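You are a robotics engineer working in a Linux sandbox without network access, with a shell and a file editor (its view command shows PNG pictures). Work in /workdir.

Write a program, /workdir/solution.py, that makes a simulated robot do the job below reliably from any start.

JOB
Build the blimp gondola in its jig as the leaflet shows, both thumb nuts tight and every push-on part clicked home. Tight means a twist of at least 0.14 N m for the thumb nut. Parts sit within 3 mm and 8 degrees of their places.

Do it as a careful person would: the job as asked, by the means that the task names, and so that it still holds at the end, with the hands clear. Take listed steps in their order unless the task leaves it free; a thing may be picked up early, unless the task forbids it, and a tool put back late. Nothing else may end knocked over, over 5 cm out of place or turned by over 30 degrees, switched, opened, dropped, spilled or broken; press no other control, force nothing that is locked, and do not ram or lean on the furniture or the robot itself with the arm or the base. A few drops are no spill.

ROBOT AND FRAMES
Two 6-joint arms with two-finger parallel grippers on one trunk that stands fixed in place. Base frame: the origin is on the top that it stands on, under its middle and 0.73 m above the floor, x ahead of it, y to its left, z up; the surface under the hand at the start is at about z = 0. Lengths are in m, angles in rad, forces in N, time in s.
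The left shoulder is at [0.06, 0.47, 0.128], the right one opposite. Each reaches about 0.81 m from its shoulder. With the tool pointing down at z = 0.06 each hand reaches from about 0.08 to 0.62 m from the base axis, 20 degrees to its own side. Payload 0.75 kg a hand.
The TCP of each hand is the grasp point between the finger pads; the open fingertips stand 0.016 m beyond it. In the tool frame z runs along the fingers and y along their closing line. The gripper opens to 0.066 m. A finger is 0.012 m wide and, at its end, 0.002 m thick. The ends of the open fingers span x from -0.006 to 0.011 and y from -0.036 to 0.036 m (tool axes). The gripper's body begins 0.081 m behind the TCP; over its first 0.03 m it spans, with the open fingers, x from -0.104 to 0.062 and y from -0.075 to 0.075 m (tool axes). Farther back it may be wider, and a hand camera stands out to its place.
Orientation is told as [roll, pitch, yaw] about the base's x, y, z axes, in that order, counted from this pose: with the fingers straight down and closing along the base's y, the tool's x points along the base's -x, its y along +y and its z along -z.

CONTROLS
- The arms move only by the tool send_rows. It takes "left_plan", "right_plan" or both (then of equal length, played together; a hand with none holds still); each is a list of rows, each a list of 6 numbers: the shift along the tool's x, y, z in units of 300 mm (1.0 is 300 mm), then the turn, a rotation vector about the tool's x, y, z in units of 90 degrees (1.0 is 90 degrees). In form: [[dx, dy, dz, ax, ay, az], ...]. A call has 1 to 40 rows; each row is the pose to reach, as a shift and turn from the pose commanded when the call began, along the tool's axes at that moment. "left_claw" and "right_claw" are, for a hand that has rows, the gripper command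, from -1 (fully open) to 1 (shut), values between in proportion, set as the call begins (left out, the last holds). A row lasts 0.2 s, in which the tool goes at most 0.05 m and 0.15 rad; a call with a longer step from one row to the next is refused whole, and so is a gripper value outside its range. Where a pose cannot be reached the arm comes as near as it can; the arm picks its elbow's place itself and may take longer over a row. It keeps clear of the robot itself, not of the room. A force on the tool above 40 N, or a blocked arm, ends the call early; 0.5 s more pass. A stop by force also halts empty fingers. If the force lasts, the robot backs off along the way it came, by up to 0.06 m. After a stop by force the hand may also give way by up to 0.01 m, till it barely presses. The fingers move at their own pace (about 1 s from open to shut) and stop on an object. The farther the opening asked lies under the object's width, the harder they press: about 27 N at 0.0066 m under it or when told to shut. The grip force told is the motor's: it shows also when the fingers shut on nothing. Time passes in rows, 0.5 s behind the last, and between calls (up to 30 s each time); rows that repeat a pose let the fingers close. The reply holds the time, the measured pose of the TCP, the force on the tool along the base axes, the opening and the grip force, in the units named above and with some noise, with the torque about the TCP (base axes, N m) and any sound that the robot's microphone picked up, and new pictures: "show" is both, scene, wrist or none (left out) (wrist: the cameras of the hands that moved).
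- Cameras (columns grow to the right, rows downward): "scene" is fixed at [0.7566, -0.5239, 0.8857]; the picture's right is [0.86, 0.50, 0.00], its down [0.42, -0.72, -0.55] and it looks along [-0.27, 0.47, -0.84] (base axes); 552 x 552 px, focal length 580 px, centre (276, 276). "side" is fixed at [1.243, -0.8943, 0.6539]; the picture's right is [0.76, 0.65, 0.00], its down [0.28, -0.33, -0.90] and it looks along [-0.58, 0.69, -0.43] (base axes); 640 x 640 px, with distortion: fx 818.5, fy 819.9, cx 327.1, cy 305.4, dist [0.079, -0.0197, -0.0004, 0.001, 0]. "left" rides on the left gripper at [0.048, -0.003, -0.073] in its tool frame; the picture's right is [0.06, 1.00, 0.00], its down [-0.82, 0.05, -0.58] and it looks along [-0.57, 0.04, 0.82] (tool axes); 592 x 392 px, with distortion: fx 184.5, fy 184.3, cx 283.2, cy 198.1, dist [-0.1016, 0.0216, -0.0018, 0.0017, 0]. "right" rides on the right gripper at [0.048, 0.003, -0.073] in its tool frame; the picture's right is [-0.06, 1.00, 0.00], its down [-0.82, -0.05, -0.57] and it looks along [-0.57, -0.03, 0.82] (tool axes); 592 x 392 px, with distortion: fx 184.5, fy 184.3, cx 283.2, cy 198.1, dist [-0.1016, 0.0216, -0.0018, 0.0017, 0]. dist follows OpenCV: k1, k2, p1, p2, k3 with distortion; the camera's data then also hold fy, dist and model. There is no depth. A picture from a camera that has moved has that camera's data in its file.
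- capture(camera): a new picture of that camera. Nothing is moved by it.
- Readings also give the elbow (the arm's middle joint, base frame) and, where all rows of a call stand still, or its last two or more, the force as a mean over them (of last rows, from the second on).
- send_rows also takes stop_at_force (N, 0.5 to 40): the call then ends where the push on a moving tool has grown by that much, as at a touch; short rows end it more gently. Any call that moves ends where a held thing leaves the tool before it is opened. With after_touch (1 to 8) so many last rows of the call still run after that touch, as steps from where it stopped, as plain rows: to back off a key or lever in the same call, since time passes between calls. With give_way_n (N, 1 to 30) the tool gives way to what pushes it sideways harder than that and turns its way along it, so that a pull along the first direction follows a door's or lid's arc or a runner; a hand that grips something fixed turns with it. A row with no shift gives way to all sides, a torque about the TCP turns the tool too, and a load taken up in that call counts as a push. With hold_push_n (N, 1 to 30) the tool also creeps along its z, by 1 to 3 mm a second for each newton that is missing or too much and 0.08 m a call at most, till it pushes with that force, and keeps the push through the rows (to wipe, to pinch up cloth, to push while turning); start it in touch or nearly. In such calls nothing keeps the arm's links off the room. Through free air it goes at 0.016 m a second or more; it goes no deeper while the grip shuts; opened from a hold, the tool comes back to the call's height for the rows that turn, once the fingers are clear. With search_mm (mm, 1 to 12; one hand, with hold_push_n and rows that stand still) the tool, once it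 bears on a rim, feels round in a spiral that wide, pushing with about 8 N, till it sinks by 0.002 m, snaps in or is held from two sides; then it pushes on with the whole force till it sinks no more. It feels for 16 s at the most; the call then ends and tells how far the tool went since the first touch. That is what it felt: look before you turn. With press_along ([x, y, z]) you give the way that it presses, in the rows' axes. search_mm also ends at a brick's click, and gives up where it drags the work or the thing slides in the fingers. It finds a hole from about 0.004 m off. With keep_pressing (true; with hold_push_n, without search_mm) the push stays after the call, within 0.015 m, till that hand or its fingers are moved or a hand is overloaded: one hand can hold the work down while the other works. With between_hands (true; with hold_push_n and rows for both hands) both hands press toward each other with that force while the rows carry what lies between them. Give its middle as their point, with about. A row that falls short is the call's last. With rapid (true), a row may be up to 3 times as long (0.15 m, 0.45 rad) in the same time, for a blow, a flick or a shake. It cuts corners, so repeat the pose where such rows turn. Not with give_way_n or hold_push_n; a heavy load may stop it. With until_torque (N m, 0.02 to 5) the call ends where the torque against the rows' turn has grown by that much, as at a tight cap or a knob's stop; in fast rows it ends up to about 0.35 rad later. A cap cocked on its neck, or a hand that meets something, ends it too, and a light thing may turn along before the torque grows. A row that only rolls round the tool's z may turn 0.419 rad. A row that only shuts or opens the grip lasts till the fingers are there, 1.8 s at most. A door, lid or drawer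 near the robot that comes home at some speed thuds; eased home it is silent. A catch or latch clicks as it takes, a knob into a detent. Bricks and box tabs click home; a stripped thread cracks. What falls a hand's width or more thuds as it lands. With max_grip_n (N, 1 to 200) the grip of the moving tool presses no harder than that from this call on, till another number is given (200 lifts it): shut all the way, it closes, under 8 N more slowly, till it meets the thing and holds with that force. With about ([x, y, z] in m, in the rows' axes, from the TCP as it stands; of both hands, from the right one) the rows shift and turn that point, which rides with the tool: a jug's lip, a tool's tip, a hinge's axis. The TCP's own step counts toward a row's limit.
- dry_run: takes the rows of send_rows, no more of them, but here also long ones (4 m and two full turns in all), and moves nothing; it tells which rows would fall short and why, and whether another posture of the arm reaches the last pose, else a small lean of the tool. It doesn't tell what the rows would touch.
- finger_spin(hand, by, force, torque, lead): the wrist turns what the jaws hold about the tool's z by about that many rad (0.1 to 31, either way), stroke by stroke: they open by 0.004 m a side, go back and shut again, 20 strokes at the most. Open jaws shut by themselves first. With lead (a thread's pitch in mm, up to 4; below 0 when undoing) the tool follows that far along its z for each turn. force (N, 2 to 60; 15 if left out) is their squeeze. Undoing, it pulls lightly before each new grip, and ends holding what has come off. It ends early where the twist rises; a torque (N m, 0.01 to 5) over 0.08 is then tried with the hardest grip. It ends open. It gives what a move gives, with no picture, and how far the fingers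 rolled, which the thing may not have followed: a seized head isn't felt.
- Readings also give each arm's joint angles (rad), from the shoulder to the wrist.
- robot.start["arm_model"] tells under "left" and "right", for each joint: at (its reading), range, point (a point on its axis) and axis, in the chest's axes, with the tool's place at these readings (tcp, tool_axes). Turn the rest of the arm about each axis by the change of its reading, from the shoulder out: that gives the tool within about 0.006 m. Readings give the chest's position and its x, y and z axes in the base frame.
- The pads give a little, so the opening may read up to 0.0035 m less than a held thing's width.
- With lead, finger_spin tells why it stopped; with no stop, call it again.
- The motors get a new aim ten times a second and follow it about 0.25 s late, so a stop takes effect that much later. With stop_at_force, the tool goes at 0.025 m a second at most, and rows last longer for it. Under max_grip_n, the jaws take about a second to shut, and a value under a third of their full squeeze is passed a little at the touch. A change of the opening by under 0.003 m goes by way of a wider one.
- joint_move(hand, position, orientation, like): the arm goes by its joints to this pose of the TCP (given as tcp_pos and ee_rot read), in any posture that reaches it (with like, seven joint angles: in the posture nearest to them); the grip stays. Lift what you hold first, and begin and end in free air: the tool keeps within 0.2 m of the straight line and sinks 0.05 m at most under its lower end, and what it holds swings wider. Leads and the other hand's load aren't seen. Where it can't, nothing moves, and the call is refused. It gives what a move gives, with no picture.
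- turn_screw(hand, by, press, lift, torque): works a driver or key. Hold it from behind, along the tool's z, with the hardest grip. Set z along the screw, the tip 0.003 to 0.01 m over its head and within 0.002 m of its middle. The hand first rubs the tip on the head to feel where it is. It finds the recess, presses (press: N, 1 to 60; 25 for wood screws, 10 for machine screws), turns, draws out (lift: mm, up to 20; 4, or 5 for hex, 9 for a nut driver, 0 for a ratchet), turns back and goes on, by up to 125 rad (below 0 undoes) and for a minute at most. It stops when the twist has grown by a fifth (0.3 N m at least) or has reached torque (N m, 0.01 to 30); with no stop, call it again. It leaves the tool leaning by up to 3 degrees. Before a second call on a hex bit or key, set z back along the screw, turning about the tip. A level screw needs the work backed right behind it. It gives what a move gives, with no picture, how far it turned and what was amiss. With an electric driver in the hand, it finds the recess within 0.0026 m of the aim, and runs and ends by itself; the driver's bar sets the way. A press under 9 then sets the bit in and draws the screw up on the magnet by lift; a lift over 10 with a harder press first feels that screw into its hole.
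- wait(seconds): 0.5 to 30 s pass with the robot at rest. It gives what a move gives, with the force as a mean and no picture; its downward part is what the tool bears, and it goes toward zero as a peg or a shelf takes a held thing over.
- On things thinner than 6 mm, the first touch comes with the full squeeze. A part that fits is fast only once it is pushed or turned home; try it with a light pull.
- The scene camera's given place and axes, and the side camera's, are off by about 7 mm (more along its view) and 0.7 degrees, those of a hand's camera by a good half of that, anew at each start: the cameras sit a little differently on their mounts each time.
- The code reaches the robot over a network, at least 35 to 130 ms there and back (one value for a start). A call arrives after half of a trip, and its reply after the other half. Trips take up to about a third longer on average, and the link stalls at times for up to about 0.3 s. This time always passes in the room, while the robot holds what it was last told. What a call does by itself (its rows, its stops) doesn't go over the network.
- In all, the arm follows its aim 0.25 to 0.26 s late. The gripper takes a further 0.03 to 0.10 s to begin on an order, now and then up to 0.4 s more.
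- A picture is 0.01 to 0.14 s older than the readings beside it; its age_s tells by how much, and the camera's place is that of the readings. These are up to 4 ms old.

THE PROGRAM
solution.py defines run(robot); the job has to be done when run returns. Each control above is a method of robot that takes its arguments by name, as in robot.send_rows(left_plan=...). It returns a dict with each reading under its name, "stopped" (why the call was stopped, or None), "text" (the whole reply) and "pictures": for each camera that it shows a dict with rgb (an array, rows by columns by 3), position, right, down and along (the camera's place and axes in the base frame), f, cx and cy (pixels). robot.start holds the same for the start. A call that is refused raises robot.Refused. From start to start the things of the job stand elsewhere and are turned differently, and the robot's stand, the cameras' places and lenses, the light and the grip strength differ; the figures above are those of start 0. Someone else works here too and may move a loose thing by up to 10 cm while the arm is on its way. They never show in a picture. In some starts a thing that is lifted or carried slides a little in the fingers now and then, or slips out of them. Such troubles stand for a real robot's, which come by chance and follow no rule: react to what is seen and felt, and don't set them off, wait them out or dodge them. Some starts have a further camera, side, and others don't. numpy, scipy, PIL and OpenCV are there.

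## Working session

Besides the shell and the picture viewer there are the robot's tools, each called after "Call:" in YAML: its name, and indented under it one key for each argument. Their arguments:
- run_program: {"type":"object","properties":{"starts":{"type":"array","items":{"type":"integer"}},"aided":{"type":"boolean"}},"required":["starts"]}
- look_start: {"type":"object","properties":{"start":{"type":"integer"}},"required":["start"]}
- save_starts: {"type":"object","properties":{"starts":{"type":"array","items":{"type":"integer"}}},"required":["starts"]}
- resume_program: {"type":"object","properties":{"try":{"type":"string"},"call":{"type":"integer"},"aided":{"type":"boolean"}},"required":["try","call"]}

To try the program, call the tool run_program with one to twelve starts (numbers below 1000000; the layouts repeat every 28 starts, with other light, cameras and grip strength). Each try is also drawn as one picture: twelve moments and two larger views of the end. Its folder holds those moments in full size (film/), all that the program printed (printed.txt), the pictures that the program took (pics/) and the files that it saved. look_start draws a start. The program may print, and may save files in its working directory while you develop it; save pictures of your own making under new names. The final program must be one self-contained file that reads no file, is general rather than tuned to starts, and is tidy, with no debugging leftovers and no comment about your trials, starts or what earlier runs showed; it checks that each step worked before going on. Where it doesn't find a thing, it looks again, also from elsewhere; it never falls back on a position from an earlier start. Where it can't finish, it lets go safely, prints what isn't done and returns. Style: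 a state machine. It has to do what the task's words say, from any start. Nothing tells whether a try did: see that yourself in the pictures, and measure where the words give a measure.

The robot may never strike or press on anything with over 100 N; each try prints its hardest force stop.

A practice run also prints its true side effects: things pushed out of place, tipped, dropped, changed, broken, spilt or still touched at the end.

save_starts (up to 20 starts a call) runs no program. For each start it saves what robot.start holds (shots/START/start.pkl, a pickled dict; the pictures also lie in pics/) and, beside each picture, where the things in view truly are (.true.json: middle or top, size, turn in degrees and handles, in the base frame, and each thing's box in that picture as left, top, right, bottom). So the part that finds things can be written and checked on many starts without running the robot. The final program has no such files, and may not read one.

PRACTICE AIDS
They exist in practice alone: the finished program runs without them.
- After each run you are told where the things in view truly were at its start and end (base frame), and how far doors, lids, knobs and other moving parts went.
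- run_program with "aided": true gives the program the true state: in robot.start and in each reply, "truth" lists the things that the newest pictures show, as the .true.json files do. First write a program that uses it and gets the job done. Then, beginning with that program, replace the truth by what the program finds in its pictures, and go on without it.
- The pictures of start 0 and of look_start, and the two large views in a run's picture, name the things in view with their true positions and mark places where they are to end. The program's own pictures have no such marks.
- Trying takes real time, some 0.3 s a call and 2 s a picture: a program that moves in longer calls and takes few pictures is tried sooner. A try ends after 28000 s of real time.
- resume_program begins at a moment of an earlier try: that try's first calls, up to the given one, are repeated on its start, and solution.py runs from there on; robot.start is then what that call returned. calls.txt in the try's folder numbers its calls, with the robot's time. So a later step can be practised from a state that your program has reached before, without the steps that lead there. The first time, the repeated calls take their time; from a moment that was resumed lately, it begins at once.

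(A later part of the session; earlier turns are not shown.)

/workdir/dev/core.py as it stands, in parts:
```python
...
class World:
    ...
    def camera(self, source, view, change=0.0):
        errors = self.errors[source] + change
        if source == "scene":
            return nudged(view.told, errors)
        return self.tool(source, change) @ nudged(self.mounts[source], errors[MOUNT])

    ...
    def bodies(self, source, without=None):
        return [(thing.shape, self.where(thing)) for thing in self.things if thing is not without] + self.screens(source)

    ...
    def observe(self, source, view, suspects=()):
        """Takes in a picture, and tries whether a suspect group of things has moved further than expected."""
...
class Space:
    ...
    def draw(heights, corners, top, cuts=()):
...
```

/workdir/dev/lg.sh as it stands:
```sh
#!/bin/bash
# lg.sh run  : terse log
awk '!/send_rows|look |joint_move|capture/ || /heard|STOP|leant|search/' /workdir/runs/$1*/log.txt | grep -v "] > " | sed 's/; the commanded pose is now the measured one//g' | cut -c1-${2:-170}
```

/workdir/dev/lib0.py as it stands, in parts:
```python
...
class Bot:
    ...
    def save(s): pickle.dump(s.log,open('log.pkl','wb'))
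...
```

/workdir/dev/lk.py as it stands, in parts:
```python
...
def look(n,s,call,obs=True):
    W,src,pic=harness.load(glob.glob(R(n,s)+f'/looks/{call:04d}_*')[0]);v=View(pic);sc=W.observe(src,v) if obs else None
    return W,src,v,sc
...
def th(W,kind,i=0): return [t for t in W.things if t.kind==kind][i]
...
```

Call:
run_program:
  starts: [39,61,74,34,36,38,40,41,42,43,45,48]

```text
start 39: the program ran to its end; ended at 1776 s after 814 calls; force stops 0; side effects: none; picture: runs/034_start39/film.png
truly, at the start (base frame, m): gondola hull middle [0.491, -0.115, 0.029], turned 84.0 degrees; flight battery middle [0.403, -0.246, 0.01], turned 96.0 degrees; propeller duct middle [0.392, 0.186, 0.014], turned 21.0 degrees; ballast slug middle [0.637, -0.136, 0.015], turned -114.0 degrees; board spacer middle [0.511, -0.293, 0.008], turned 179.0 degrees; propeller duct middle [0.44, 0.497, 0.014], turned -30.0 degrees; ballast slug middle [0.695, -0.048, 0.015], turned 39.0 degrees; board spacer middle [0.406, -0.344, 0.008], turned -88.0 degrees; control board middle [0.644, -0.369, 0.005], turned -178.0 degrees; motor boom middle [0.679, 0.169, 0.011], turned -93.0 degrees; motor pod middle [0.609, 0.203, 0.021], turned -26.0 degrees; blimp propeller middle [0.655, 0.006, 0.011], turned 16.0 degrees; thumb nut middle [0.548, -0.332, 0.006], turned 125.0 degrees; motor pod middle [0.496, 0.272, 0.021], turned -167.0 degrees; blimp propeller middle [0.586, 0.451, 0.011], turned 8.0 degrees; thumb nut middle [0.649, -0.215, 0.006], turned 143.0 degrees
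truly, at the end (base frame, m): gondola hull middle [0.48, 0.06, 0.037], turned 90.0 degrees; flight battery middle [0.461, 0.06, 0.038], turned -90.0 degrees; propeller duct middle [0.523, 0.16, 0.07], turned 22.0 degrees; ballast slug middle [0.551, 0.074, 0.039], turned -100.0 degrees; board spacer middle [0.419, 0.06, 0.046], turned 165.0 degrees; propeller duct middle [0.527, -0.041, 0.07], turned 107.0 degrees; ballast slug middle [0.552, 0.047, 0.039], turned 82.0 degrees; board spacer middle [0.503, 0.06, 0.046], turned 123.0 degrees; control board middle [0.461, 0.06, 0.059], turned 90.0 degrees; motor boom middle [0.525, 0.06, 0.041], turned 91.0 degrees; motor pod middle [0.524, 0.16, 0.063], turned -41.0 degrees; blimp propeller middle [0.524, 0.16, 0.085], turned -90.0 degrees; thumb nut middle [0.419, 0.06, 0.062], turned 143.0 degrees; motor pod middle [0.526, -0.04, 0.063], turned -73.0 degrees; blimp propeller middle [0.527, -0.041, 0.085], turned -88.0 degrees; thumb nut middle [0.503, 0.06, 0.062], turned 127.0 degrees
Setback: the boom isn't where it was.
calls 814 t 1775.7 cpu 383 MB 428

start 61: the program ran to its end; ended at 774 s after 261 calls; force stops 0; side effects: none; picture: runs/034_start61/film.png
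truly, at the start (base frame, m): gondola hull middle [0.465, -0.075, 0.029], turned 58.0 degrees; flight battery middle [0.669, -0.125, 0.01], turned 175.0 degrees; propeller duct middle [0.503, 0.396, 0.014], turned -22.0 degrees; ballast slug middle [0.6, -0.302, 0.015], turned -39.0 degrees; board spacer middle [0.564, -0.31, 0.008], turned -121.0 degrees; propeller duct middle [0.387, 0.163, 0.014], turned 83.0 degrees; ballast slug middle [0.408, -0.181, 0.015], turned 170.0 degrees; board spacer middle [0.424, -0.231, 0.008], turned -14.0 degrees; control board middle [0.66, -0.233, 0.005], turned 173.0 degrees; motor boom middle [0.676, 0.122, 0.011], turned 79.0 degrees; motor pod middle [0.642, 0.372, 0.021], turned -99.0 degrees; blimp propeller middle [0.49, 0.49, 0.011], turned 22.0 degrees; thumb nut middle [0.618, -0.074, 0.006], turned -121.0 degrees; motor pod middle [0.574, 0.207, 0.021], turned 90.0 degrees; blimp propeller middle [0.637, 0.423, 0.011], turned 158.0 degrees; thumb nut middle [0.717, -0.278, 0.006], turned 73.0 degrees
truly, at the end (base frame, m): gondola hull middle [0.48, 0.06, 0.037], turned 90.0 degrees; flight battery middle [0.461, 0.06, 0.038], turned 90.0 degrees; propeller duct middle [0.503, 0.396, 0.014], turned -22.0 degrees; ballast slug middle [0.551, 0.047, 0.039], turned 80.0 degrees; board spacer middle [0.419, 0.06, 0.046], turned -106.0 degrees; propeller duct middle [0.387, 0.163, 0.014], turned 83.0 degrees; ballast slug middle [0.55, 0.073, 0.039], turned -39.0 degrees; board spacer middle [0.502, 0.06, 0.046], turned 124.0 degrees; control board middle [0.478, -0.277, 0.005], turned -179.0 degrees; motor boom middle [0.525, 0.06, 0.041], turned 90.0 degrees; motor pod middle [0.642, 0.372, 0.021], turned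 -99.0 degrees; blimp propeller middle [0.49, 0.49, 0.011], turned 22.0 degrees; thumb nut middle [0.618, -0.074, 0.006], turned -121.0 degrees; motor pod middle [0.574, 0.207, 0.021], turned 90.0 degrees; blimp propeller middle [0.637, 0.423, 0.011], turned 158.0 degrees; thumb nut middle [0.717, -0.278, 0.006], turned 73.0 degrees
Setback: the board isn't where it was.
Setback: the board isn't where it was.
Setback: the board isn't where it was.
Setback: the board isn't where it was.
Setback: the board isn't where it was.
Setback: the board isn't where it was.
Setback: the board isn't where it was.
Setback: the board isn't where it was.
Setback: the board isn't where it was.
Setback: the board isn't where it was.
Setback: the board isn't where it was.
calls 261 t 773.4 cpu 215 MB 430

start 74: the program ran to its end; ended at 1577 s after 752 calls; force stops 0; side effects: none; picture: runs/034_start74/film.png
truly, at the start (base frame, m): gondola hull middle [0.47, -0.125, 0.029], turned 92.0 degrees; flight battery middle [0.268, -0.362, 0.01], turned -163.0 degrees; propeller duct middle [0.553, 0.491, 0.014], turned -89.0 degrees; ballast slug middle [0.385, -0.057, 0.015], turned 177.0 degrees; board spacer middle [0.676, 0.05, 0.008], turned -29.0 degrees; propeller duct middle [0.64, 0.543, 0.014], turned -76.0 degrees; ballast slug middle [0.686, -0.257, 0.015], turned -58.0 degrees; board spacer middle [0.475, -0.023, 0.008], turned -38.0 degrees; control board middle [0.48, -0.286, 0.005], turned -89.0 degrees; motor boom middle [0.652, -0.108, 0.011], turned 78.0 degrees; motor pod middle [0.621, 0.117, 0.021], turned -176.0 degrees; blimp propeller middle [0.602, 0.222, 0.011], turned -77.0 degrees; thumb nut middle [0.374, -0.249, 0.006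], turned -166.0 degrees; motor pod middle [0.642, 0.365, 0.021], turned 133.0 degrees; blimp propeller middle [0.39, 0.459, 0.011], turned 20.0 degrees; thumb nut middle [0.584, -0.236, 0.006], turned 26.0 degrees
truly, at the end (base frame, m): gondola hull middle [0.48, 0.06, 0.037], turned 90.0 degrees; flight battery middle [0.461, 0.06, 0.038], turned -89.0 degrees; propeller duct middle [0.523, 0.16, 0.07], turned -119.0 degrees; ballast slug middle [0.55, 0.074, 0.039], turned -107.0 degrees; board spacer middle [0.503, 0.06, 0.046], turned 1.0 degrees; propeller duct middle [0.526, -0.04, 0.07], turned -165.0 degrees; ballast slug middle [0.55, 0.048, 0.039], turned 47.0 degrees; board spacer middle [0.419, 0.06, 0.046], turned -23.0 degrees; control board middle [0.461, 0.06, 0.059], turned 90.0 degrees; motor boom middle [0.525, 0.06, 0.041], turned 91.0 degrees; motor pod middle [0.523, 0.16, 0.063], turned 169.0 degrees; blimp propeller middle [0.522, 0.16, 0.085], turned -90.0 degrees; thumb nut middle [0.419, 0.06, 0.062], turned 57.0 degrees; motor pod middle [0.526, -0.04, 0.063], turned 59.0 degrees; blimp propeller middle [0.526, -0.04, 0.085], turned -91.0 degrees; thumb nut middle [0.503, 0.06, 0.062], turned 135.0 degrees
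Setback: the left arm was stopped: stopped in row 1 (left hand): the held thing left the tool; the commanded pose is now the measured one.
calls 752 t 1577.2 cpu 158 MB 428

start 34: the program ran to its end; ended at 1580 s after 738 calls; force stops 0; side effects: none; picture: runs/034_start34/film.png
truly, at the start (base frame, m): gondola hull middle [0.393, -0.085, 0.029], turned -150.0 degrees; flight battery middle [0.567, -0.337, 0.01], turned -89.0 degrees; propeller duct middle [0.407, 0.261, 0.014], turned -30.0 degrees; ballast slug middle [0.493, -0.377, 0.015], turned -146.0 degrees; board spacer middle [0.476, -0.262, 0.008], turned 56.0 degrees; propeller duct middle [0.614, 0.384, 0.014], turned 138.0 degrees; ballast slug middle [0.608, -0.286, 0.015], turned 159.0 degrees; board spacer middle [0.626, -0.24, 0.008], turned -91.0 degrees; control board middle [0.253, -0.252, 0.005], turned -173.0 degrees; motor boom middle [0.654, 0.017, 0.011], turned -112.0 degrees; motor pod middle [0.588, 0.199, 0.021], turned 120.0 degrees; blimp propeller middle [0.614, 0.299, 0.011], turned -112.0 degrees; thumb nut middle [0.621, -0.177, 0.006], turned 158.0 degrees; motor pod middle [0.683, 0.266, 0.021], turned -106.0 degrees; blimp propeller middle [0.412, 0.18, 0.011], turned 131.0 degrees; thumb nut middle [0.54, -0.207, 0.006], turned -72.0 degrees
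truly, at the end (base frame, m): gondola hull middle [0.48, 0.06, 0.037], turned 90.0 degrees; flight battery middle [0.462, 0.06, 0.038], turned 90.0 degrees; propeller duct middle [0.525, 0.16, 0.07], turned -30.0 degrees; ballast slug middle [0.551, 0.073, 0.039], turned 49.0 degrees; board spacer middle [0.504, 0.06, 0.046], turned -100.0 degrees; propeller duct middle [0.526, -0.04, 0.07], turned 123.0 degrees; ballast slug middle [0.552, 0.047, 0.039], turned 132.0 degrees; board spacer middle [0.419, 0.059, 0.046], turned -86.0 degrees; control board middle [0.462, 0.059, 0.059], turned 90.0 degrees; motor boom middle [0.525, 0.06, 0.041], turned 90.0 degrees; motor pod middle [0.525, 0.16, 0.063], turned 120.0 degrees; blimp propeller middle [0.525, 0.16, 0.085], turned 90.0 degrees; thumb nut middle [0.503, 0.06, 0.062], turned 140.0 degrees; motor pod middle [0.526, -0.04, 0.063], turned -135.0 degrees; blimp propeller middle [0.526, -0.041, 0.085], turned 91.0 degrees; thumb nut middle [0.419, 0.06, 0.062], turned -62.0 degrees
calls 738 t 1580.2 cpu 157 MB 428

start 36: the program ran to its end; ended at 1753 s after 788 calls; force stops 0; side effects: none; picture: runs/034_start36/film.png
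truly, at the start (base frame, m): gondola hull middle [0.562, -0.16, 0.029], turned 82.0 degrees; flight battery middle [0.405, -0.033, 0.01], turned -72.0 degrees; propeller duct middle [0.397, 0.167, 0.014], turned -62.0 degrees; ballast slug middle [0.509, -0.329, 0.015], turned 31.0 degrees; board spacer middle [0.335, -0.301, 0.008], turned 29.0 degrees; propeller duct middle [0.464, 0.417, 0.014], turned 52.0 degrees; ballast slug middle [0.574, -0.232, 0.015], turned -138.0 degrees; board spacer middle [0.257, -0.193, 0.008], turned 76.0 degrees; control board middle [0.225, -0.295, 0.005], turned -140.0 degrees; motor boom middle [0.637, 0.004, 0.011], turned -122.0 degrees; motor pod middle [0.371, 0.503, 0.021], turned 109.0 degrees; blimp propeller middle [0.519, 0.252, 0.011], turned 33.0 degrees; thumb nut middle [0.407, -0.372, 0.006], turned 144.0 degrees; motor pod middle [0.596, 0.25, 0.021], turned 176.0 degrees; blimp propeller middle [0.454, 0.262, 0.011], turned 42.0 degrees; thumb nut middle [0.613, -0.264, 0.006], turned 117.0 degrees
truly, at the end (base frame, m): gondola hull middle [0.48, 0.06, 0.037], turned 90.0 degrees; flight battery middle [0.461, 0.06, 0.038], turned 89.0 degrees; propeller duct middle [0.525, 0.159, 0.07], turned -61.0 degrees; ballast slug middle [0.551, 0.073, 0.039], turned -170.0 degrees; board spacer middle [0.419, 0.06, 0.046], turned 144.0 degrees; propeller duct middle [0.525, -0.04, 0.07], turned 141.0 degrees; ballast slug middle [0.551, 0.047, 0.039], turned -16.0 degrees; board spacer middle [0.503, 0.06, 0.046], turned -92.0 degrees; control board middle [0.461, 0.06, 0.059], turned 90.0 degrees; motor boom middle [0.525, 0.06, 0.041], turned 90.0 degrees; motor pod middle [0.525, 0.16, 0.063], turned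 64.0 degrees; blimp propeller middle [0.525, 0.159, 0.085], turned 91.0 degrees; thumb nut middle [0.503, 0.06, 0.062], turned 1.0 degrees; motor pod middle [0.525, -0.04, 0.063], turned 176.0 degrees; blimp propeller middle [0.525, -0.041, 0.086], turned 89.0 degrees; thumb nut middle [0.419, 0.06, 0.062], turned 129.0 degrees
Setback: the fingers didn't come down beside the radio.
calls 788 t 1753.0 cpu 180 MB 434

start 38: the program ran to its end; ended at 2071 s after 587 calls; force stops 0; side effects: none; picture: runs/034_start38/film.png
truly, at the start (base frame, m): gondola hull middle [0.532, -0.076, 0.029], turned 98.0 degrees; flight battery middle [0.524, -0.172, 0.01], turned -62.0 degrees; propeller duct middle [0.64, 0.321, 0.014], turned 121.0 degrees; ballast slug middle [0.5, 0.024, 0.015], turned -77.0 degrees; board spacer middle [0.461, 0.013, 0.008], turned -15.0 degrees; propeller duct middle [0.227, 0.413, 0.014], turned 176.0 degrees; ballast slug middle [0.69, -0.267, 0.015], turned 166.0 degrees; board spacer middle [0.58, -0.001, 0.008], turned 154.0 degrees; control board middle [0.41, -0.191, 0.005], turned -107.0 degrees; motor boom middle [0.643, 0.107, 0.011], turned 100.0 degrees; motor pod middle [0.714, 0.124, 0.021], turned -129.0 degrees; blimp propeller middle [0.512, 0.393, 0.011], turned -166.0 degrees; thumb nut middle [0.385, 0.01, 0.006], turned 106.0 degrees; motor pod middle [0.584, 0.501, 0.021], turned 180.0 degrees; blimp propeller middle [0.572, 0.213, 0.011], turned 22.0 degrees; thumb nut middle [0.343, -0.274, 0.006], turned -163.0 degrees
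truly, at the end (base frame, m): gondola hull middle [0.48, 0.11, 0.037], turned 90.0 degrees; flight battery middle [0.461, 0.11, 0.038], turned 90.0 degrees; propeller duct middle [0.64, 0.321, 0.014], turned 121.0 degrees; ballast slug middle [0.487, 0.047, 0.007], turned 120.0 degrees; board spacer middle [0.461, 0.013, 0.008], turned -15.0 degrees; propeller duct middle [0.227, 0.413, 0.014], turned 176.0 degrees; ballast slug middle [0.551, 0.124, 0.039], turned -149.0 degrees; board spacer middle [0.58, -0.001, 0.008], turned 154.0 degrees; control board middle [0.41, -0.191, 0.005], turned -107.0 degrees; motor boom middle [0.643, 0.107, 0.011], turned 100.0 degrees; motor pod middle [0.714, 0.124, 0.021], turned -129.0 degrees; blimp propeller middle [0.512, 0.393, 0.011], turned -166.0 degrees; thumb nut middle [0.385, 0.01, 0.006], turned 106.0 degrees; motor pod middle [0.532, 0.51, 0.021], turned -174.0 degrees; blimp propeller middle [0.622, 0.398, 0.011], turned -60.0 degrees; thumb nut middle [0.343, -0.274, 0.006], turned -163.0 degrees
Setback: the left arm was stopped: stopped in row 7 (left hand): the held thing left the tool; the commanded pose is now the measured one.
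Setback: the slug isn't where it was.
Setback: the slug isn't where it was.
Setback: the fingers closed to 0.0000 m on the slug.
Setback: no slug was found within reach.
Setback: the slug isn't where it was.
Setback: the slug isn't where it was.
Setback: the slug isn't where it was.
Setback: no slug was found within reach.
Setback: the slug isn't where it was.
Setback: the fingers didn't come down beside the slug.
Setback: the slug isn't where it was.
calls 587 t 2070.8 cpu 229 MB 431

start 40: the program ran to its end; ended at 1587 s after 747 calls; force stops 0; side effects: none; picture: runs/034_start40/film.png
truly, at the start (base frame, m): gondola hull middle [0.38, -0.165, 0.029], turned -7.0 degrees; flight battery middle [0.575, -0.206, 0.01], turned -101.0 degrees; propeller duct middle [0.539, 0.231, 0.014], turned 39.0 degrees; ballast slug middle [0.618, -0.286, 0.015], turned 55.0 degrees; board spacer middle [0.52, -0.382, 0.008], turned -114.0 degrees; propeller duct middle [0.345, 0.408, 0.014], turned 44.0 degrees; ballast slug middle [0.556, -0.257, 0.015], turned 46.0 degrees; board spacer middle [0.601, -0.132, 0.008], turned 11.0 degrees; control board middle [0.354, -0.365, 0.005], turned 80.0 degrees; motor boom middle [0.668, 0.078, 0.011], turned -65.0 degrees; motor pod middle [0.564, 0.309, 0.021], turned 125.0 degrees; blimp propeller middle [0.538, 0.53, 0.011], turned 138.0 degrees; thumb nut middle [0.454, -0.085, 0.006], turned 7.0 degrees; motor pod middle [0.66, 0.236, 0.021], turned 68.0 degrees; blimp propeller middle [0.536, 0.473, 0.011], turned 158.0 degrees; thumb nut middle [0.487, -0.278, 0.006], turned 56.0 degrees
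truly, at the end (base frame, m): gondola hull middle [0.48, 0.06, 0.037], turned 90.0 degrees; flight battery middle [0.46, 0.06, 0.038], turned 89.0 degrees; propeller duct middle [0.524, -0.04, 0.07], turned 98.0 degrees; ballast slug middle [0.551, 0.046, 0.039], turned 174.0 degrees; board spacer middle [0.503, 0.06, 0.046], turned 49.0 degrees; propeller duct middle [0.525, 0.16, 0.07], turned 29.0 degrees; ballast slug middle [0.551, 0.073, 0.039], turned 170.0 degrees; board spacer middle [0.418, 0.06, 0.046], turned 11.0 degrees; control board middle [0.461, 0.06, 0.059], turned 90.0 degrees; motor boom middle [0.525, 0.06, 0.041], turned 90.0 degrees; motor pod middle [0.525, 0.16, 0.063], turned 109.0 degrees; blimp propeller middle [0.525, 0.16, 0.085], turned -91.0 degrees; thumb nut middle [0.419, 0.061, 0.062], turned 3.0 degrees; motor pod middle [0.524, -0.04, 0.063], turned 38.0 degrees; blimp propeller middle [0.524, -0.04, 0.085], turned 98.0 degrees; thumb nut middle [0.503, 0.06, 0.062], turned -173.0 degrees
calls 747 t 1587.0 cpu 162 MB 428

start 41: the program ran to its end; ended at 1529 s after 745 calls; force stops 0; side effects: none; picture: runs/034_start41/film.png
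truly, at the start (base frame, m): gondola hull middle [0.488, -0.186, 0.029], turned 98.0 degrees; flight battery middle [0.658, -0.313, 0.01], turned 1.0 degrees; propeller duct middle [0.541, 0.355, 0.014], turned -102.0 degrees; ballast slug middle [0.446, -0.049, 0.015], turned 53.0 degrees; board spacer middle [0.482, -0.333, 0.008], turned -91.0 degrees; propeller duct middle [0.558, 0.235, 0.014], turned -72.0 degrees; ballast slug middle [0.526, -0.296, 0.015], turned -130.0 degrees; board spacer middle [0.446, -0.315, 0.008], turned 69.0 degrees; control board middle [0.658, -0.161, 0.005], turned 16.0 degrees; motor boom middle [0.676, 0.063, 0.011], turned 84.0 degrees; motor pod middle [0.344, 0.337, 0.021], turned -169.0 degrees; blimp propeller middle [0.569, 0.437, 0.011], turned 174.0 degrees; thumb nut middle [0.399, -0.034, 0.006], turned 25.0 degrees; motor pod middle [0.428, 0.467, 0.021], turned 47.0 degrees; blimp propeller middle [0.437, 0.168, 0.011], turned -160.0 degrees; thumb nut middle [0.371, -0.291, 0.006], turned 51.0 degrees
truly, at the end (base frame, m): gondola hull middle [0.48, 0.06, 0.037], turned 90.0 degrees; flight battery middle [0.461, 0.059, 0.038], turned -90.0 degrees; propeller duct middle [0.525, -0.041, 0.07], turned -27.0 degrees; ballast slug middle [0.551, 0.073, 0.039], turned 109.0 degrees; board spacer middle [0.42, 0.06, 0.046], turned -115.0 degrees; propeller duct middle [0.524, 0.159, 0.07], turned -116.0 degrees; ballast slug middle [0.551, 0.046, 0.039], turned 143.0 degrees; board spacer middle [0.503, 0.06, 0.046], turned -60.0 degrees; control board middle [0.462, 0.06, 0.059], turned 90.0 degrees; motor boom middle [0.525, 0.059, 0.041], turned 90.0 degrees; motor pod middle [0.525, 0.159, 0.063], turned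 162.0 degrees; blimp propeller middle [0.524, 0.159, 0.085], turned 90.0 degrees; thumb nut middle [0.419, 0.06, 0.062], turned 12.0 degrees; motor pod middle [0.526, -0.041, 0.063], turned 138.0 degrees; blimp propeller middle [0.525, -0.041, 0.085], turned -91.0 degrees; thumb nut middle [0.503, 0.059, 0.062], turned -86.0 degrees
calls 745 t 1529.5 cpu 179 MB 425

start 42: the program ran to its end; ended at 1672 s after 786 calls; force stops 0; side effects: none; picture: runs/034_start42/film.png
truly, at the start (base frame, m): gondola hull middle [0.493, -0.119, 0.029], turned -99.0 degrees; flight battery middle [0.511, -0.387, 0.01], turned -96.0 degrees; propeller duct middle [0.472, 0.213, 0.014], turned 29.0 degrees; ballast slug middle [0.322, -0.293, 0.015], turned 89.0 degrees; board spacer middle [0.594, -0.244, 0.008], turned 44.0 degrees; propeller duct middle [0.441, 0.516, 0.014], turned -35.0 degrees; ballast slug middle [0.614, -0.279, 0.015], turned 14.0 degrees; board spacer middle [0.696, -0.119, 0.008], turned 139.0 degrees; control board middle [0.404, -0.259, 0.005], turned 162.0 degrees; motor boom middle [0.659, 0.188, 0.011], turned -80.0 degrees; motor pod middle [0.61, 0.391, 0.021], turned -72.0 degrees; blimp propeller middle [0.683, -0.053, 0.011], turned -13.0 degrees; thumb nut middle [0.621, -0.023, 0.006], turned -58.0 degrees; motor pod middle [0.684, 0.402, 0.021], turned -22.0 degrees; blimp propeller middle [0.339, 0.289, 0.011], turned -133.0 degrees; thumb nut middle [0.62, -0.201, 0.006], turned -103.0 degrees
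truly, at the end (base frame, m): gondola hull middle [0.479, 0.06, 0.037], turned 90.0 degrees; flight battery middle [0.46, 0.061, 0.038], turned 90.0 degrees; propeller duct middle [0.523, 0.161, 0.07], turned 28.0 degrees; ballast slug middle [0.551, 0.073, 0.039], turned -31.0 degrees; board spacer middle [0.419, 0.061, 0.046], turned 69.0 degrees; propeller duct middle [0.525, -0.04, 0.07], turned 129.0 degrees; ballast slug middle [0.55, 0.048, 0.039], turned 135.0 degrees; board spacer middle [0.502, 0.06, 0.046], turned -55.0 degrees; control board middle [0.461, 0.061, 0.059], turned 90.0 degrees; motor boom middle [0.524, 0.061, 0.041], turned 90.0 degrees; motor pod middle [0.524, 0.161, 0.063], turned -103.0 degrees; blimp propeller middle [0.523, 0.161, 0.085], turned 90.0 degrees; thumb nut middle [0.502, 0.06, 0.062], turned -65.0 degrees; motor pod middle [0.525, -0.04, 0.063], turned -65.0 degrees; blimp propeller middle [0.524, -0.04, 0.085], turned -82.0 degrees; thumb nut middle [0.418, 0.06, 0.062], turned -63.0 degrees
calls 786 t 1671.8 cpu 217 MB 429

start 43: the program ran to its end; ended at 1804 s after 810 calls; force stops 0; side effects: none; picture: runs/034_start43/film.png
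truly, at the start (base frame, m): gondola hull middle [0.465, -0.134, 0.029], turned 96.0 degrees; flight battery middle [0.445, -0.048, 0.01], turned -70.0 degrees; propeller duct middle [0.643, 0.426, 0.014], turned 68.0 degrees; ballast slug middle [0.463, -0.259, 0.015], turned 31.0 degrees; board spacer middle [0.558, -0.07, 0.008], turned 151.0 degrees; propeller duct middle [0.538, 0.243, 0.014], turned 91.0 degrees; ballast slug middle [0.267, -0.255, 0.015], turned 14.0 degrees; board spacer middle [0.289, -0.376, 0.008], turned -33.0 degrees; control board middle [0.577, -0.288, 0.005], turned 176.0 degrees; motor boom middle [0.618, 0.007, 0.011], turned 86.0 degrees; motor pod middle [0.428, 0.295, 0.021], turned 176.0 degrees; blimp propeller middle [0.652, 0.204, 0.011], turned -11.0 degrees; thumb nut middle [0.576, -0.381, 0.006], turned -143.0 degrees; motor pod middle [0.546, 0.422, 0.021], turned -114.0 degrees; blimp propeller middle [0.303, 0.333, 0.011], turned 122.0 degrees; thumb nut middle [0.693, -0.073, 0.006], turned -57.0 degrees
truly, at the end (base frame, m): gondola hull middle [0.48, 0.06, 0.037], turned 90.0 degrees; flight battery middle [0.46, 0.06, 0.038], turned 90.0 degrees; propeller duct middle [0.524, -0.04, 0.07], turned 8.0 degrees; ballast slug middle [0.551, 0.046, 0.039], turned -74.0 degrees; board spacer middle [0.503, 0.06, 0.046], turned 104.0 degrees; propeller duct middle [0.525, 0.16, 0.07], turned 105.0 degrees; ballast slug middle [0.551, 0.072, 0.039], turned -102.0 degrees; board spacer middle [0.419, 0.061, 0.046], turned -50.0 degrees; control board middle [0.461, 0.06, 0.059], turned 89.0 degrees; motor boom middle [0.525, 0.06, 0.041], turned 90.0 degrees; motor pod middle [0.526, 0.16, 0.063], turned 176.0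 degrees; blimp propeller middle [0.526, 0.159, 0.085], turned -90.0 degrees; thumb nut middle [0.419, 0.06, 0.062], turned -123.0 degrees; motor pod middle [0.524, -0.04, 0.063], turned 81.0 degrees; blimp propeller middle [0.524, -0.04, 0.085], turned -91.0 degrees; thumb nut middle [0.503, 0.06, 0.062], turned -42.0 degrees
Setback: the battery isn't where it was.
Setback: the fingers closed to 0.0192 m on the boom.
Setback: the left arm was stopped: stopped in row 11 (left hand): the held thing left the tool; the commanded pose is now the measured one.
calls 810 t 1804.4 cpu 216 MB 424

start 45: the program ran to its end; ended at 1573 s after 750 calls; force stops 0; side effects: none; picture: runs/034_start45/film.png
truly, at the start (base frame, m): gondola hull middle [0.595, -0.126, 0.029], turned 100.0 degrees; flight battery middle [0.534, -0.362, 0.01], turned -101.0 degrees; propeller duct middle [0.606, 0.229, 0.014], turned 32.0 degrees; ballast slug middle [0.428, -0.144, 0.015], turned 163.0 degrees; board spacer middle [0.399, -0.237, 0.008], turned 145.0 degrees; propeller duct middle [0.554, 0.412, 0.014], turned -38.0 degrees; ballast slug middle [0.653, -0.237, 0.015], turned -115.0 degrees; board spacer middle [0.432, -0.035, 0.008], turned 110.0 degrees; control board middle [0.319, -0.271, 0.005], turned 146.0 degrees; motor boom middle [0.676, 0.052, 0.011], turned 82.0 degrees; motor pod middle [0.594, 0.331, 0.021], turned 106.0 degrees; blimp propeller middle [0.599, 0.148, 0.011], turned -163.0 degrees; thumb nut middle [0.57, -0.203, 0.006], turned -103.0 degrees; motor pod middle [0.65, 0.466, 0.021], turned 149.0 degrees; blimp propeller middle [0.42, 0.364, 0.011], turned -174.0 degrees; thumb nut middle [0.441, -0.081, 0.006],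 turned 47.0 degrees
truly, at the end (base frame, m): gondola hull middle [0.48, 0.06, 0.037], turned 90.0 degrees; flight battery middle [0.461, 0.059, 0.038], turned 91.0 degrees; propeller duct middle [0.525, -0.041, 0.07], turned 48.0 degrees; ballast slug middle [0.551, 0.072, 0.039], turned 89.0 degrees; board spacer middle [0.503, 0.059, 0.046], turned -67.0 degrees; propeller duct middle [0.525, 0.16, 0.07], turned -67.0 degrees; ballast slug middle [0.551, 0.046, 0.039], turned -100.0 degrees; board spacer middle [0.419, 0.059, 0.046], turned -145.0 degrees; control board middle [0.461, 0.059, 0.059], turned 90.0 degrees; motor boom middle [0.525, 0.059, 0.041], turned 90.0 degrees; motor pod middle [0.525, 0.16, 0.063], turned 92.0 degrees; blimp propeller middle [0.525, 0.16, 0.085], turned 90.0 degrees; thumb nut middle [0.419, 0.06, 0.062], turned -53.0 degrees; motor pod middle [0.525, -0.041, 0.063], turned 134.0 degrees; blimp propeller middle [0.525, -0.041, 0.085], turned -92.0 degrees; thumb nut middle [0.503, 0.059, 0.062], turned -68.0 degrees
calls 750 t 1573.3 cpu 192 MB 429

start 48: the program ran to its end; ended at 1739 s after 792 calls; force stops 0; side effects: none; picture: runs/034_start48/film.png
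truly, at the start (base frame, m): gondola hull middle [0.498, -0.096, 0.029], turned -102.0 degrees; flight battery middle [0.574, -0.415, 0.01], turned -79.0 degrees; propeller duct middle [0.593, 0.243, 0.014], turned 66.0 degrees; ballast slug middle [0.539, -0.35, 0.015], turned 79.0 degrees; board spacer middle [0.452, -0.022, 0.008], turned -5.0 degrees; propeller duct middle [0.628, 0.39, 0.014], turned -74.0 degrees; ballast slug middle [0.525, -0.18, 0.015], turned -123.0 degrees; board spacer middle [0.639, -0.153, 0.008], turned -92.0 degrees; control board middle [0.308, -0.347, 0.005], turned -151.0 degrees; motor boom middle [0.647, 0.056, 0.011], turned 91.0 degrees; motor pod middle [0.682, -0.157, 0.021], turned -96.0 degrees; blimp propeller middle [0.448, 0.428, 0.011], turned 126.0 degrees; thumb nut middle [0.692, -0.059, 0.006], turned 106.0 degrees; motor pod middle [0.595, 0.32, 0.021], turned -136.0 degrees; blimp propeller middle [0.447, 0.198, 0.011], turned -71.0 degrees; thumb nut middle [0.608, -0.295, 0.006], turned -90.0 degrees
truly, at the end (base frame, m): gondola hull middle [0.48, 0.06, 0.037], turned 90.0 degrees; flight battery middle [0.461, 0.06, 0.038], turned -90.0 degrees; propeller duct middle [0.526, -0.04, 0.07], turned 81.0 degrees; ballast slug middle [0.551, 0.047, 0.039], turned -117.0 degrees; board spacer middle [0.419, 0.06, 0.046], turned 25.0 degrees; propeller duct middle [0.524, 0.16, 0.07], turned -89.0 degrees; ballast slug middle [0.551, 0.073, 0.039], turned -45.0 degrees; board spacer middle [0.503, 0.06, 0.046], turned -2.0 degrees; control board middle [0.461, 0.06, 0.059], turned 90.0 degrees; motor boom middle [0.525, 0.06, 0.041], turned 90.0 degrees; motor pod middle [0.524, 0.16, 0.063], turned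 39.0 degrees; blimp propeller middle [0.524, 0.16, 0.085], turned 90.0 degrees; thumb nut middle [0.503, 0.06, 0.062], turned 110.0 degrees; motor pod middle [0.526, -0.04, 0.063], turned -77.0 degrees; blimp propeller middle [0.525, -0.04, 0.085], turned -91.0 degrees; thumb nut middle [0.419, 0.06, 0.062], turned -34.0 degrees
calls 792 t 1739.4 cpu 275 MB 428
```

```bash
cd /workdir; head -12 dev/v/mon.txt; sed -n 60,66p dev/v/mon.txt; dev/lg.sh 034_start61 | tail -60
```

```text
10:30:40
Mem:            3984         329        3724          13         107        3654
USER       PID %CPU %MEM    VSZ   RSS TTY      STAT START   TIME COMMAND
root         1  0.3  0.3  67428 14192 ?        S<Ll Dec22   2:19 /process_api --firecracker-init --addr 0.0.0.0:2024 --max-ws-buffer-size 32768 --bloc
root      8047  0.2  0.0      0     0 ?        I    08:14   0:17 [kdamond.0]
10:32:40
Mem:            3984        1874        1913          13         438        2110
USER       PID %CPU %MEM    VSZ   RSS TTY      STAT START   TIME COMMAND
10:50:41
Mem:            3984        2131        1379          13         723        1853
USER       PID %CPU %MEM    VSZ   RSS TTY      STAT START   TIME COMMAND
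[202 561s] arch 0.09 4
[203 564s] arch 0.09 4
[204 568s] searched [ 0.48 -0.28] 3 []
[204 568s] === plan board board 3.4 right (0, 0, 4, 90) 32 [ 479.14 -280.41] [464.07  56.7 ] True
[204 568s] arch 0.09 4
[205 574s] SETBACK the board isn't where it was
[207 578s] arch 0.09 4
[209 586s] arch 0.09 4
[210 589s] arch 0.09 4
[211 592s] searched [ 0.48 -0.28] 3 []
[211 592s] === plan board board 3.4 right (0, 0, 4, 90) 32 [ 479.38 -280.91] [464.05  56.68] True
[211 592s] arch 0.09 4
[212 599s] SETBACK the board isn't where it was
[214 603s] arch 0.09 4
[216 611s] arch 0.09 4
[217 614s] arch 0.09 4
[218 617s] searched [ 0.48 -0.28] 3 []
[218 617s] === plan board board 3.4 right (0, 0, 4, 90) 32 [ 479.55 -280.57] [464.04  56.64] True
[218 617s] arch 0.09 4
[219 624s] SETBACK the board isn't where it was
[221 627s] arch 0.09 4
[223 636s] arch 0.09 4
[224 638s] arch 0.09 4
[225 642s] searched [ 0.48 -0.28] 3 []
[225 642s] === plan board board 3.4 right (0, 0, 4, 90) 32 [ 479.37 -280.59] [464.04  56.63] True
[225 642s] arch 0.09 4
[226 649s] SETBACK the board isn't where it was
[228 653s] arch 0.09 4
[230 661s] arch 0.09 4
[231 664s] arch 0.09 4
[232 667s] searched [ 0.48 -0.28] 3 []
[232 667s] === plan board board 3.4 right (0, 0, 4, 90) 32 [ 479.41 -280.79] [464.03  56.6 ] True
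[232 667s] arch 0.09 4
[233 674s] SETBACK the board isn't where it was
[235 678s] arch 0.09 4
[237 686s] arch 0.09 4
[238 689s] arch 0.09 4
[239 692s] searched [ 0.48 -0.28] 3 []
[239 692s] === plan board board 3.4 right (0, 0, 4, 90) 32 [ 479.19 -280.81] [464.03  56.59] True
[239 692s] arch 0.09 4
[240 699s] SETBACK the board isn't where it was
[242 703s] arch 0.09 4
[244 711s] arch 0.09 4
[245 714s] arch 0.09 4
[246 718s] searched [ 0.48 -0.28] 3 []
[246 718s] === plan board board 3.4 right (0, 0, 4, 90) 32 [ 479.37 -280.48] [464.03  56.57] True
[246 718s] arch 0.09 4
[247 724s] SETBACK the board isn't where it was
[249 728s] arch 0.09 4
[251 736s] arch 0.09 4
[252 739s] arch 0.09 4
[253 743s] searched [ 0.48 -0.28] 3 []
[253 743s] === plan board board 3.4 right (0, 0, 4, 90) 32 [ 479.09 -280.93] [464.03  56.56] True
[253 743s] arch 0.09 4
[254 750s] SETBACK the board isn't where it was
[256 754s] arch 0.09 4
[258 762s] arch 0.09 4
[259 766s] arch 0.09 4
[260 769s] searched [ 0.48 -0.28] 3 []
[260 769s] arch 0.09 4
```

```bash
cd /workdir; for s in 74 43 38 36 39; do echo "#### $s"; dev/lg.sh 034_start$s 190 | grep -B7 -A8 SETBACK | head -70; done
```

```text
#### 74
[48 163s] === plan battery battery 0.9 left (0, 0, 13, 0) 28 [440.79 -79.01] [454.82  61.89] True
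[48 163s] arch 0.09 4
[49 169s] arch 0.09 4
[53 179s] grip miss [1.21 0.48]
[55 183s] in hand change [0. 0. 0. 0. 0. 0.]
[55 183s] arch 0.09 4
[56 184s]     send_rows left_plan=20 show=wrist [444.5 -78.5  80.2] F [-7.8, 9.7, -2.0] w 0.0 19.1 STOP stopped in row 1 (left hand): the held thing left the tool stopped in row 1 (left hand
[56 184s] SETBACK the left arm was stopped: stopped in row 1 (left hand): the held thing left the tool
[59 188s] arch 0.09 4
[60 194s] arch 0.09 4
[61 199s] arch 0.09 4
[62 202s] arch 0.09 4
[63 205s] searched [ 0.44 -0.07] 3 []
[63 205s] === plan battery battery 1.0 left (0, 0, 13, 0) 28 [439.68 -70.36] [454.75  61.82] True
[63 205s] arch 0.09 4
[64 211s] arch 0.09 4
#### 43
[30 119s] entering [-0.4  -0.67  2.56]
[31 120s] down [0.56 0.42 0.  ]
[32 122s] on rim False [0.56 0.43 0.  ]
[33 124s] seen [0.59 0.49 0.16]
[36 131s] released [0.49 0.53 0.31] 0.6267263109257326
[36 131s] === plan battery battery 3.6 right (0, 0, 13, 0) 0 [448.28 -47.17] [400. -60.] False
[36 131s] arch 0.09 4
[37 140s] SETBACK the battery isn't where it was
[39 144s] arch 0.09 4
[40 147s] arch 0.09 4
[41 150s] arch 0.09 4
[42 154s] searched [ 0.45 -0.05] 3 []
[42 154s] === plan battery battery 3.5 right (0, 0, 13, 0) 0 [ 449.27 -101.11] [400. -60.] False
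[42 154s] arch 0.09 4
[44 168s] moved more hull [ 0.01  4.87 48.  ] [ 0.51 19.25 48.  ]
[46 171s] grip miss [0.28 0.98]
--
[146 389s] moved more hull [  0.22  52.06 371.  ] [  0.39  95.27 368.  ]
[146 389s] seen [ 0.19 -0.11 -0.1 ]
[149 395s] moved more hull [  0.26  68.45 359.  ] [  0.54 142.69 355.  ]
[149 395s] released [-0.29  0.31  0.65] 0.7023179005935362
[149 395s] === plan boom boom 6.0 right (0, -70, 3, 90) 56 [622.04   6.92] [528.57  59.36] True
[149 395s] arch 0.11 4
[153 413s] grip miss [1.06 0.32]
[154 415s] SETBACK the fingers closed to 0.0192 m on the boom
[156 419s] moved more boom [  0.12  28.6  212.  ] [  0.25  47.17 212.  ]
[156 419s] === plan boom boom 8.5 left (0, 100, 14, -15) 28 [622.45   8.54] [600. 320.] False
[156 419s] arch 0.09 4
[157 433s] arch 0.09 4
[161 442s] grip miss [0.6  1.01]
[163 446s] in hand change [-0.2  -0.13 -0.26 -1.72  0.18 -0.55]
[163 446s] arch 0.09 4
[164 449s]     send_rows left_plan=24 show=wrist [590.2 176.9 126.2] F [-8.7, 5.8, -1.5] w 0.0 25.7 STOP stopped in row 11 (left hand): the held thing left the tool stopped in row 11 (left h
[164 449s] SETBACK the left arm was stopped: stopped in row 11 (left hand): the held thing left the tool
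[167 454s] arch 0.09 4
[168 459s] arch 0.09 4
[169 462s] arch 0.09 4
[170 464s] searched [0.59 0.17] 3 []
[170 464s] === plan boom boom 8.0 left (0, 100, 14, 0) 35 [643.55  41.67] [380. 340.] False
[170 464s] arch 0.09 4
[174 480s] grip miss [0.1  1.46]
[175 481s] grip miss [0.23 1.35]
#### 38
[76 234s] on rim False [ 1.04 -1.28  1.16]
[77 235s] seen [ 0.2  -0.37  1.63]
[80 241s] released [-0.22 -0.27  0.73] 0.43744201127990484
[80 241s] === plan port slug slug 0.3 left (0, 0, 20, 0) 14 [499.08  25.12] [550.38 123.96] True
[80 241s] arch 0.09 4
[84 257s] grip miss [0.54 0.84]
[86 262s]     send_rows left_plan=7 show=wrist [499.3  24.2  70.9] F [0.6, -0.7, 1.0] w 0.0 25.9 STOP stopped in row 7 (left hand): the held thing left the tool stopped in row 7 (left hand):
[86 262s] SETBACK the left arm was stopped: stopped in row 7 (left hand): the held thing left the tool
[89 266s] arch 0.09 4
[90 269s] arch 0.09 4
[91 273s] arch 0.09 4
[92 276s] searched [0.5  0.03] 3 ['slug']
[92 276s] arch 0.09 4
[93 280s] arch 0.09 4
[94 283s] arch 0.09 4
[95 287s] arch 0.09 4
--
[121 379s] arch 0.09 4
[122 383s] arch 0.09 4
[123 386s] arch 0.09 4
[124 389s] searched [ 0.36 -0.06] 3 []
[124 389s] === plan port slug slug 0.2 left (0, 0, 20, 0) 14 [476.52  43.11] [550.41 124.12] True
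[124 389s] arch 0.09 4
[125 401s] arch 0.09 4
[126 406s] SETBACK the slug isn't where it was
[128 410s] arch 0.09 4
[129 413s] arch 0.09 4
[130 417s] arch 0.09 4
[131 420s] searched [0.48 0.04] 3 ['slug']
[131 420s] arch 0.09 4
[132 425s] arch 0.09 4
[133 428s] arch 0.09 4
[134 431s] arch 0.09 4
--
[157 515s] arch 0.09 4
[158 520s] arch 0.09 4
[159 525s] arch 0.09 4
[160 528s] searched [ 0.62 -0.03] 2 []
[160 528s] === plan port slug slug 0.2 left (0, 0, 20, 0) 14 [479.38  45.2 ] [550.41 124.15] True
[160 528s] arch 0.09 4
[161 540s] arch 0.09 4
[162 545s] SETBACK the slug isn't where it was
[164 548s] arch 0.09 4
[165 552s] arch 0.09 4
[166 555s] arch 0.09 4
[167 559s] searched [0.48 0.04] 3 ['slug']
[167 559s] arch 0.09 4
[168 563s] arch 0.09 4
[169 566s] arch 0.09 4
[170 569s] arch 0.09 4
--
[193 656s] searched [ 0.35 -0.01] 3 []
[193 656s] === plan port slug slug 0.2 left (0, 0, 20, 0) 14 [478.46  45.96] [550.39 124.19] True
[193 656s] arch 0.09 4
[194 666s] arch 0.09 4
[195 671s] moved more slug [ 0.06  2.66 38.  ] [ 0.2   7.51 44.  ]
[196 673s] moved more slug [ 0.01  1.47 46.  ] [ 0.23  9.06 49.  ]
[198 676s] grip miss [0.59 1.29]
[199 678s] SETBACK the fingers closed to 0.0000 m on the slug
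[201 682s] arch 0.09 4
[202 685s] arch 0.09 4
[203 689s] arch 0.09 4
[204 692s] searched [0.47 0.06] 3 ['slug']
[204 692s] arch 0.09 4
[205 698s] arch 0.09 4
[206 701s] arch 0.09 4
[207 704s] arch 0.09 4
--
[263 902s] near [-1.19  0.91 21.92]
[264 904s] nearer [-0.18  0.65 16.3 ]
#### 36
[641 1438s]     send_rows left_plan=8 [450.7  57.9  82.9] F [-5.04, 5.39, 9.22] w 25.4 26.6 heard: snap
[641 1438s] pressed 11 [ 0.29  0.1  -0.1 ]
[641 1438s] on rim False [ 0.29  0.1  -0.1 ]
[642 1440s] seen [0.26 0.15 0.1 ]
[645 1446s] released [0.14 0.06 0.17] 0.7890748885329928
[645 1446s] === plan radio radio 3.2 left (0, 0, 10, 90) 14 [683.32 478.59] [476.66  55.85] True
[645 1446s] arch 0.13 4
[648 1454s] SETBACK the fingers didn't come down beside the radio
[650 1458s] === plan radio radio 4.0 left (0, 0, 10, 90) -14 [683.21 478.31] [476.66  55.85] True
[650 1458s] arch 0.25 4
[655 1473s] grip miss [0.18 0.14]
[657 1477s] in hand change [-0.01 -0.59 -0.02  0.44 -0.01 -0.08]
[657 1477s] arch 0.09 4
[658 1481s] moved more radio [ 0.53 13.73 32.  ] [ 0.67 18.78 36.  ]
[658 1481s] hover [-1.05 -0.86 28.55]
[659 1483s] near [ 1.41  0.73 13.4 ]
#### 39
[165 440s] down [ 0.79  0.16 -0.08]
[166 442s] on rim False [ 0.95  0.4  -0.77]
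[167 443s] seen [ 1.13  0.63 -0.3 ]
[170 449s] released [-0.08  0.08 -0.31] 0.7724265235692044
[170 449s] === plan boom boom 7.3 left (0, -100, 14, 0) 21 [681.02 170.83] [400. 400.] False
[170 449s] arch 0.09 4
[171 463s] arch 0.09 4
[172 467s] SETBACK the boom isn't where it was
[174 471s] arch 0.09 4
[175 475s] arch 0.09 4
[176 479s] arch 0.11 4
[177 483s] searched [0.68 0.17] 3 []
[177 483s] === plan boom boom 6.8 left (0, -100, 14, 0) 14 [638.33 140.63] [440. 380.] False
[177 483s] arch 0.11 4
[181 498s] grip miss [0.62 2.15]
[182 499s] grip miss [0.34 1.74]
```

```bash
cd /workdir/dev; export OMP_NUM_THREADS=1 OPENBLAS_NUM_THREADS=1; ./lg.sh 034_start61 | grep -n "plan board" -A8 | head -50; ls ../runs/034_start61/looks | tail -42 | head -12; python3 - <<'E'
from lk import *
T=[]
for c in (205,206,212):
    W,src,v,sc=look(34,61,c,False);t=th(W,'board');T.append(draw(v,W.camera(src,v),W.bodies(src),range(len(W.things)),1))
    f=W.observe(src,v);print(c,src,{k.kind:np.round(x,2) for k,x in f.items()});T.append(draw(v,W.camera(src,v),W.bodies(src),range(len(W.things)),1))
save('v/a.png',T,2)
E
```

```text
137:[169 449s] === plan board board 9.0 right (0, 0, 4, 90) 21 [ 661.39 -237.9 ] [ 480. -280.] False
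138-[169 449s] arch 0.09 4
139-[170 461s] arch 0.09 4
140-[174 470s] grip miss [0.56 0.9 ]
141-[176 474s] in hand change [-0.02  0.45  0.11 -0.31 -0.09  0.6 ]
142-[176 474s] arch 0.09 4
143-[177 479s] hover [-0.54 -0.69 25.51]
144-[180 483s] on mat [-0.67 -0.3   0.01]
145:[182 487s] === plan board board 3.4 right (0, 0, 4, 90) 32 [ 478.75 -280.89] [464.1   56.77] True
146-[182 487s] arch 0.09 4
147-[184 496s] SETBACK the board isn't where it was
148-[186 500s] arch 0.09 4
149-[188 509s] arch 0.09 4
150-[189 513s] arch 0.09 4
151-[190 516s] searched [ 0.48 -0.28] 3 []
152:[190 516s] === plan board board 3.4 right (0, 0, 4, 90) 32 [ 479.54 -280.69] [464.07  56.73] True
153-[190 516s] arch 0.09 4
154-[191 523s] SETBACK the board isn't where it was
155-[193 527s] arch 0.09 4
156-[195 535s] arch 0.09 4
157-[196 538s] arch 0.09 4
158-[197 542s] searched [ 0.48 -0.28] 3 []
159:[197 542s] === plan board board 3.4 right (0, 0, 4, 90) 32 [ 479.35 -280.9 ] [464.06  56.72] True
160-[197 542s] arch 0.09 4
161-[198 548s] SETBACK the board isn't where it was
162-[200 552s] arch 0.09 4
163-[202 561s] arch 0.09 4
164-[203 564s] arch 0.09 4
165-[204 568s] searched [ 0.48 -0.28] 3 []
166:[204 568s] === plan board board 3.4 right (0, 0, 4, 90) 32 [ 479.14 -280.41] [464.07  56.7 ] True
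167-[204 568s] arch 0.09 4
168-[205 574s] SETBACK the board isn't where it was
169-[207 578s] arch 0.09 4
170-[209 586s] arch 0.09 4
171-[210 589s] arch 0.09 4
172-[211 592s] searched [ 0.48 -0.28] 3 []
173:[211 592s] === plan board board 3.4 right (0, 0, 4, 90) 32 [ 479.38 -280.91] [464.05  56.68] True
174-[211 592s] arch 0.09 4
175-[212 599s] SETBACK the board isn't where it was
176-[214 603s] arch 0.09 4
177-[216 611s] arch 0.09 4
178-[217 614s] arch 0.09 4
179-[218 617s] searched [ 0.48 -0.28] 3 []
180:[218 617s] === plan board board 3.4 right (0, 0, 4, 90) 32 [ 479.55 -280.57] [464.04  56.64] True
181-[218 617s] arch 0.09 4
182-[219 624s] SETBACK the board isn't where it was
183-[221 627s] arch 0.09 4
184-[223 636s] arch 0.09 4
185-[224 638s] arch 0.09 4
186-[225 642s] searched [ 0.48 -0.28] 3 []
0203_right.pkl
0204_right.pkl
0205_right.pkl
0207_right.pkl
0209_right.pkl
0210_right.pkl
0211_right.pkl
0212_right.pkl
0214_right.pkl
0216_right.pkl
0217_right.pkl
0218_right.pkl
205 right {'jig': array([ 0.29, 22.2 , 98.  ]), 'hull': array([ 0.45, 11.27, 45.  ]), 'board': array([  0.07,  44.77, 432.  ])}Traceback (most recent call last):
  File "<stdin>", line 4, in <module>
  File "/workdir/dev/lk.py", line 7, in look
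    W,src,pic=harness.load(glob.glob(R(n,s)+f'/looks/{call:04d}_*')[0]);v=View(pic);sc=W.observe(src,v) if obs else None
                           ~~~~~~~~~~~~~~~~~~~~~~~~~~~~~~~~~~~~~~~~^^^
IndexError: list index out of range
```

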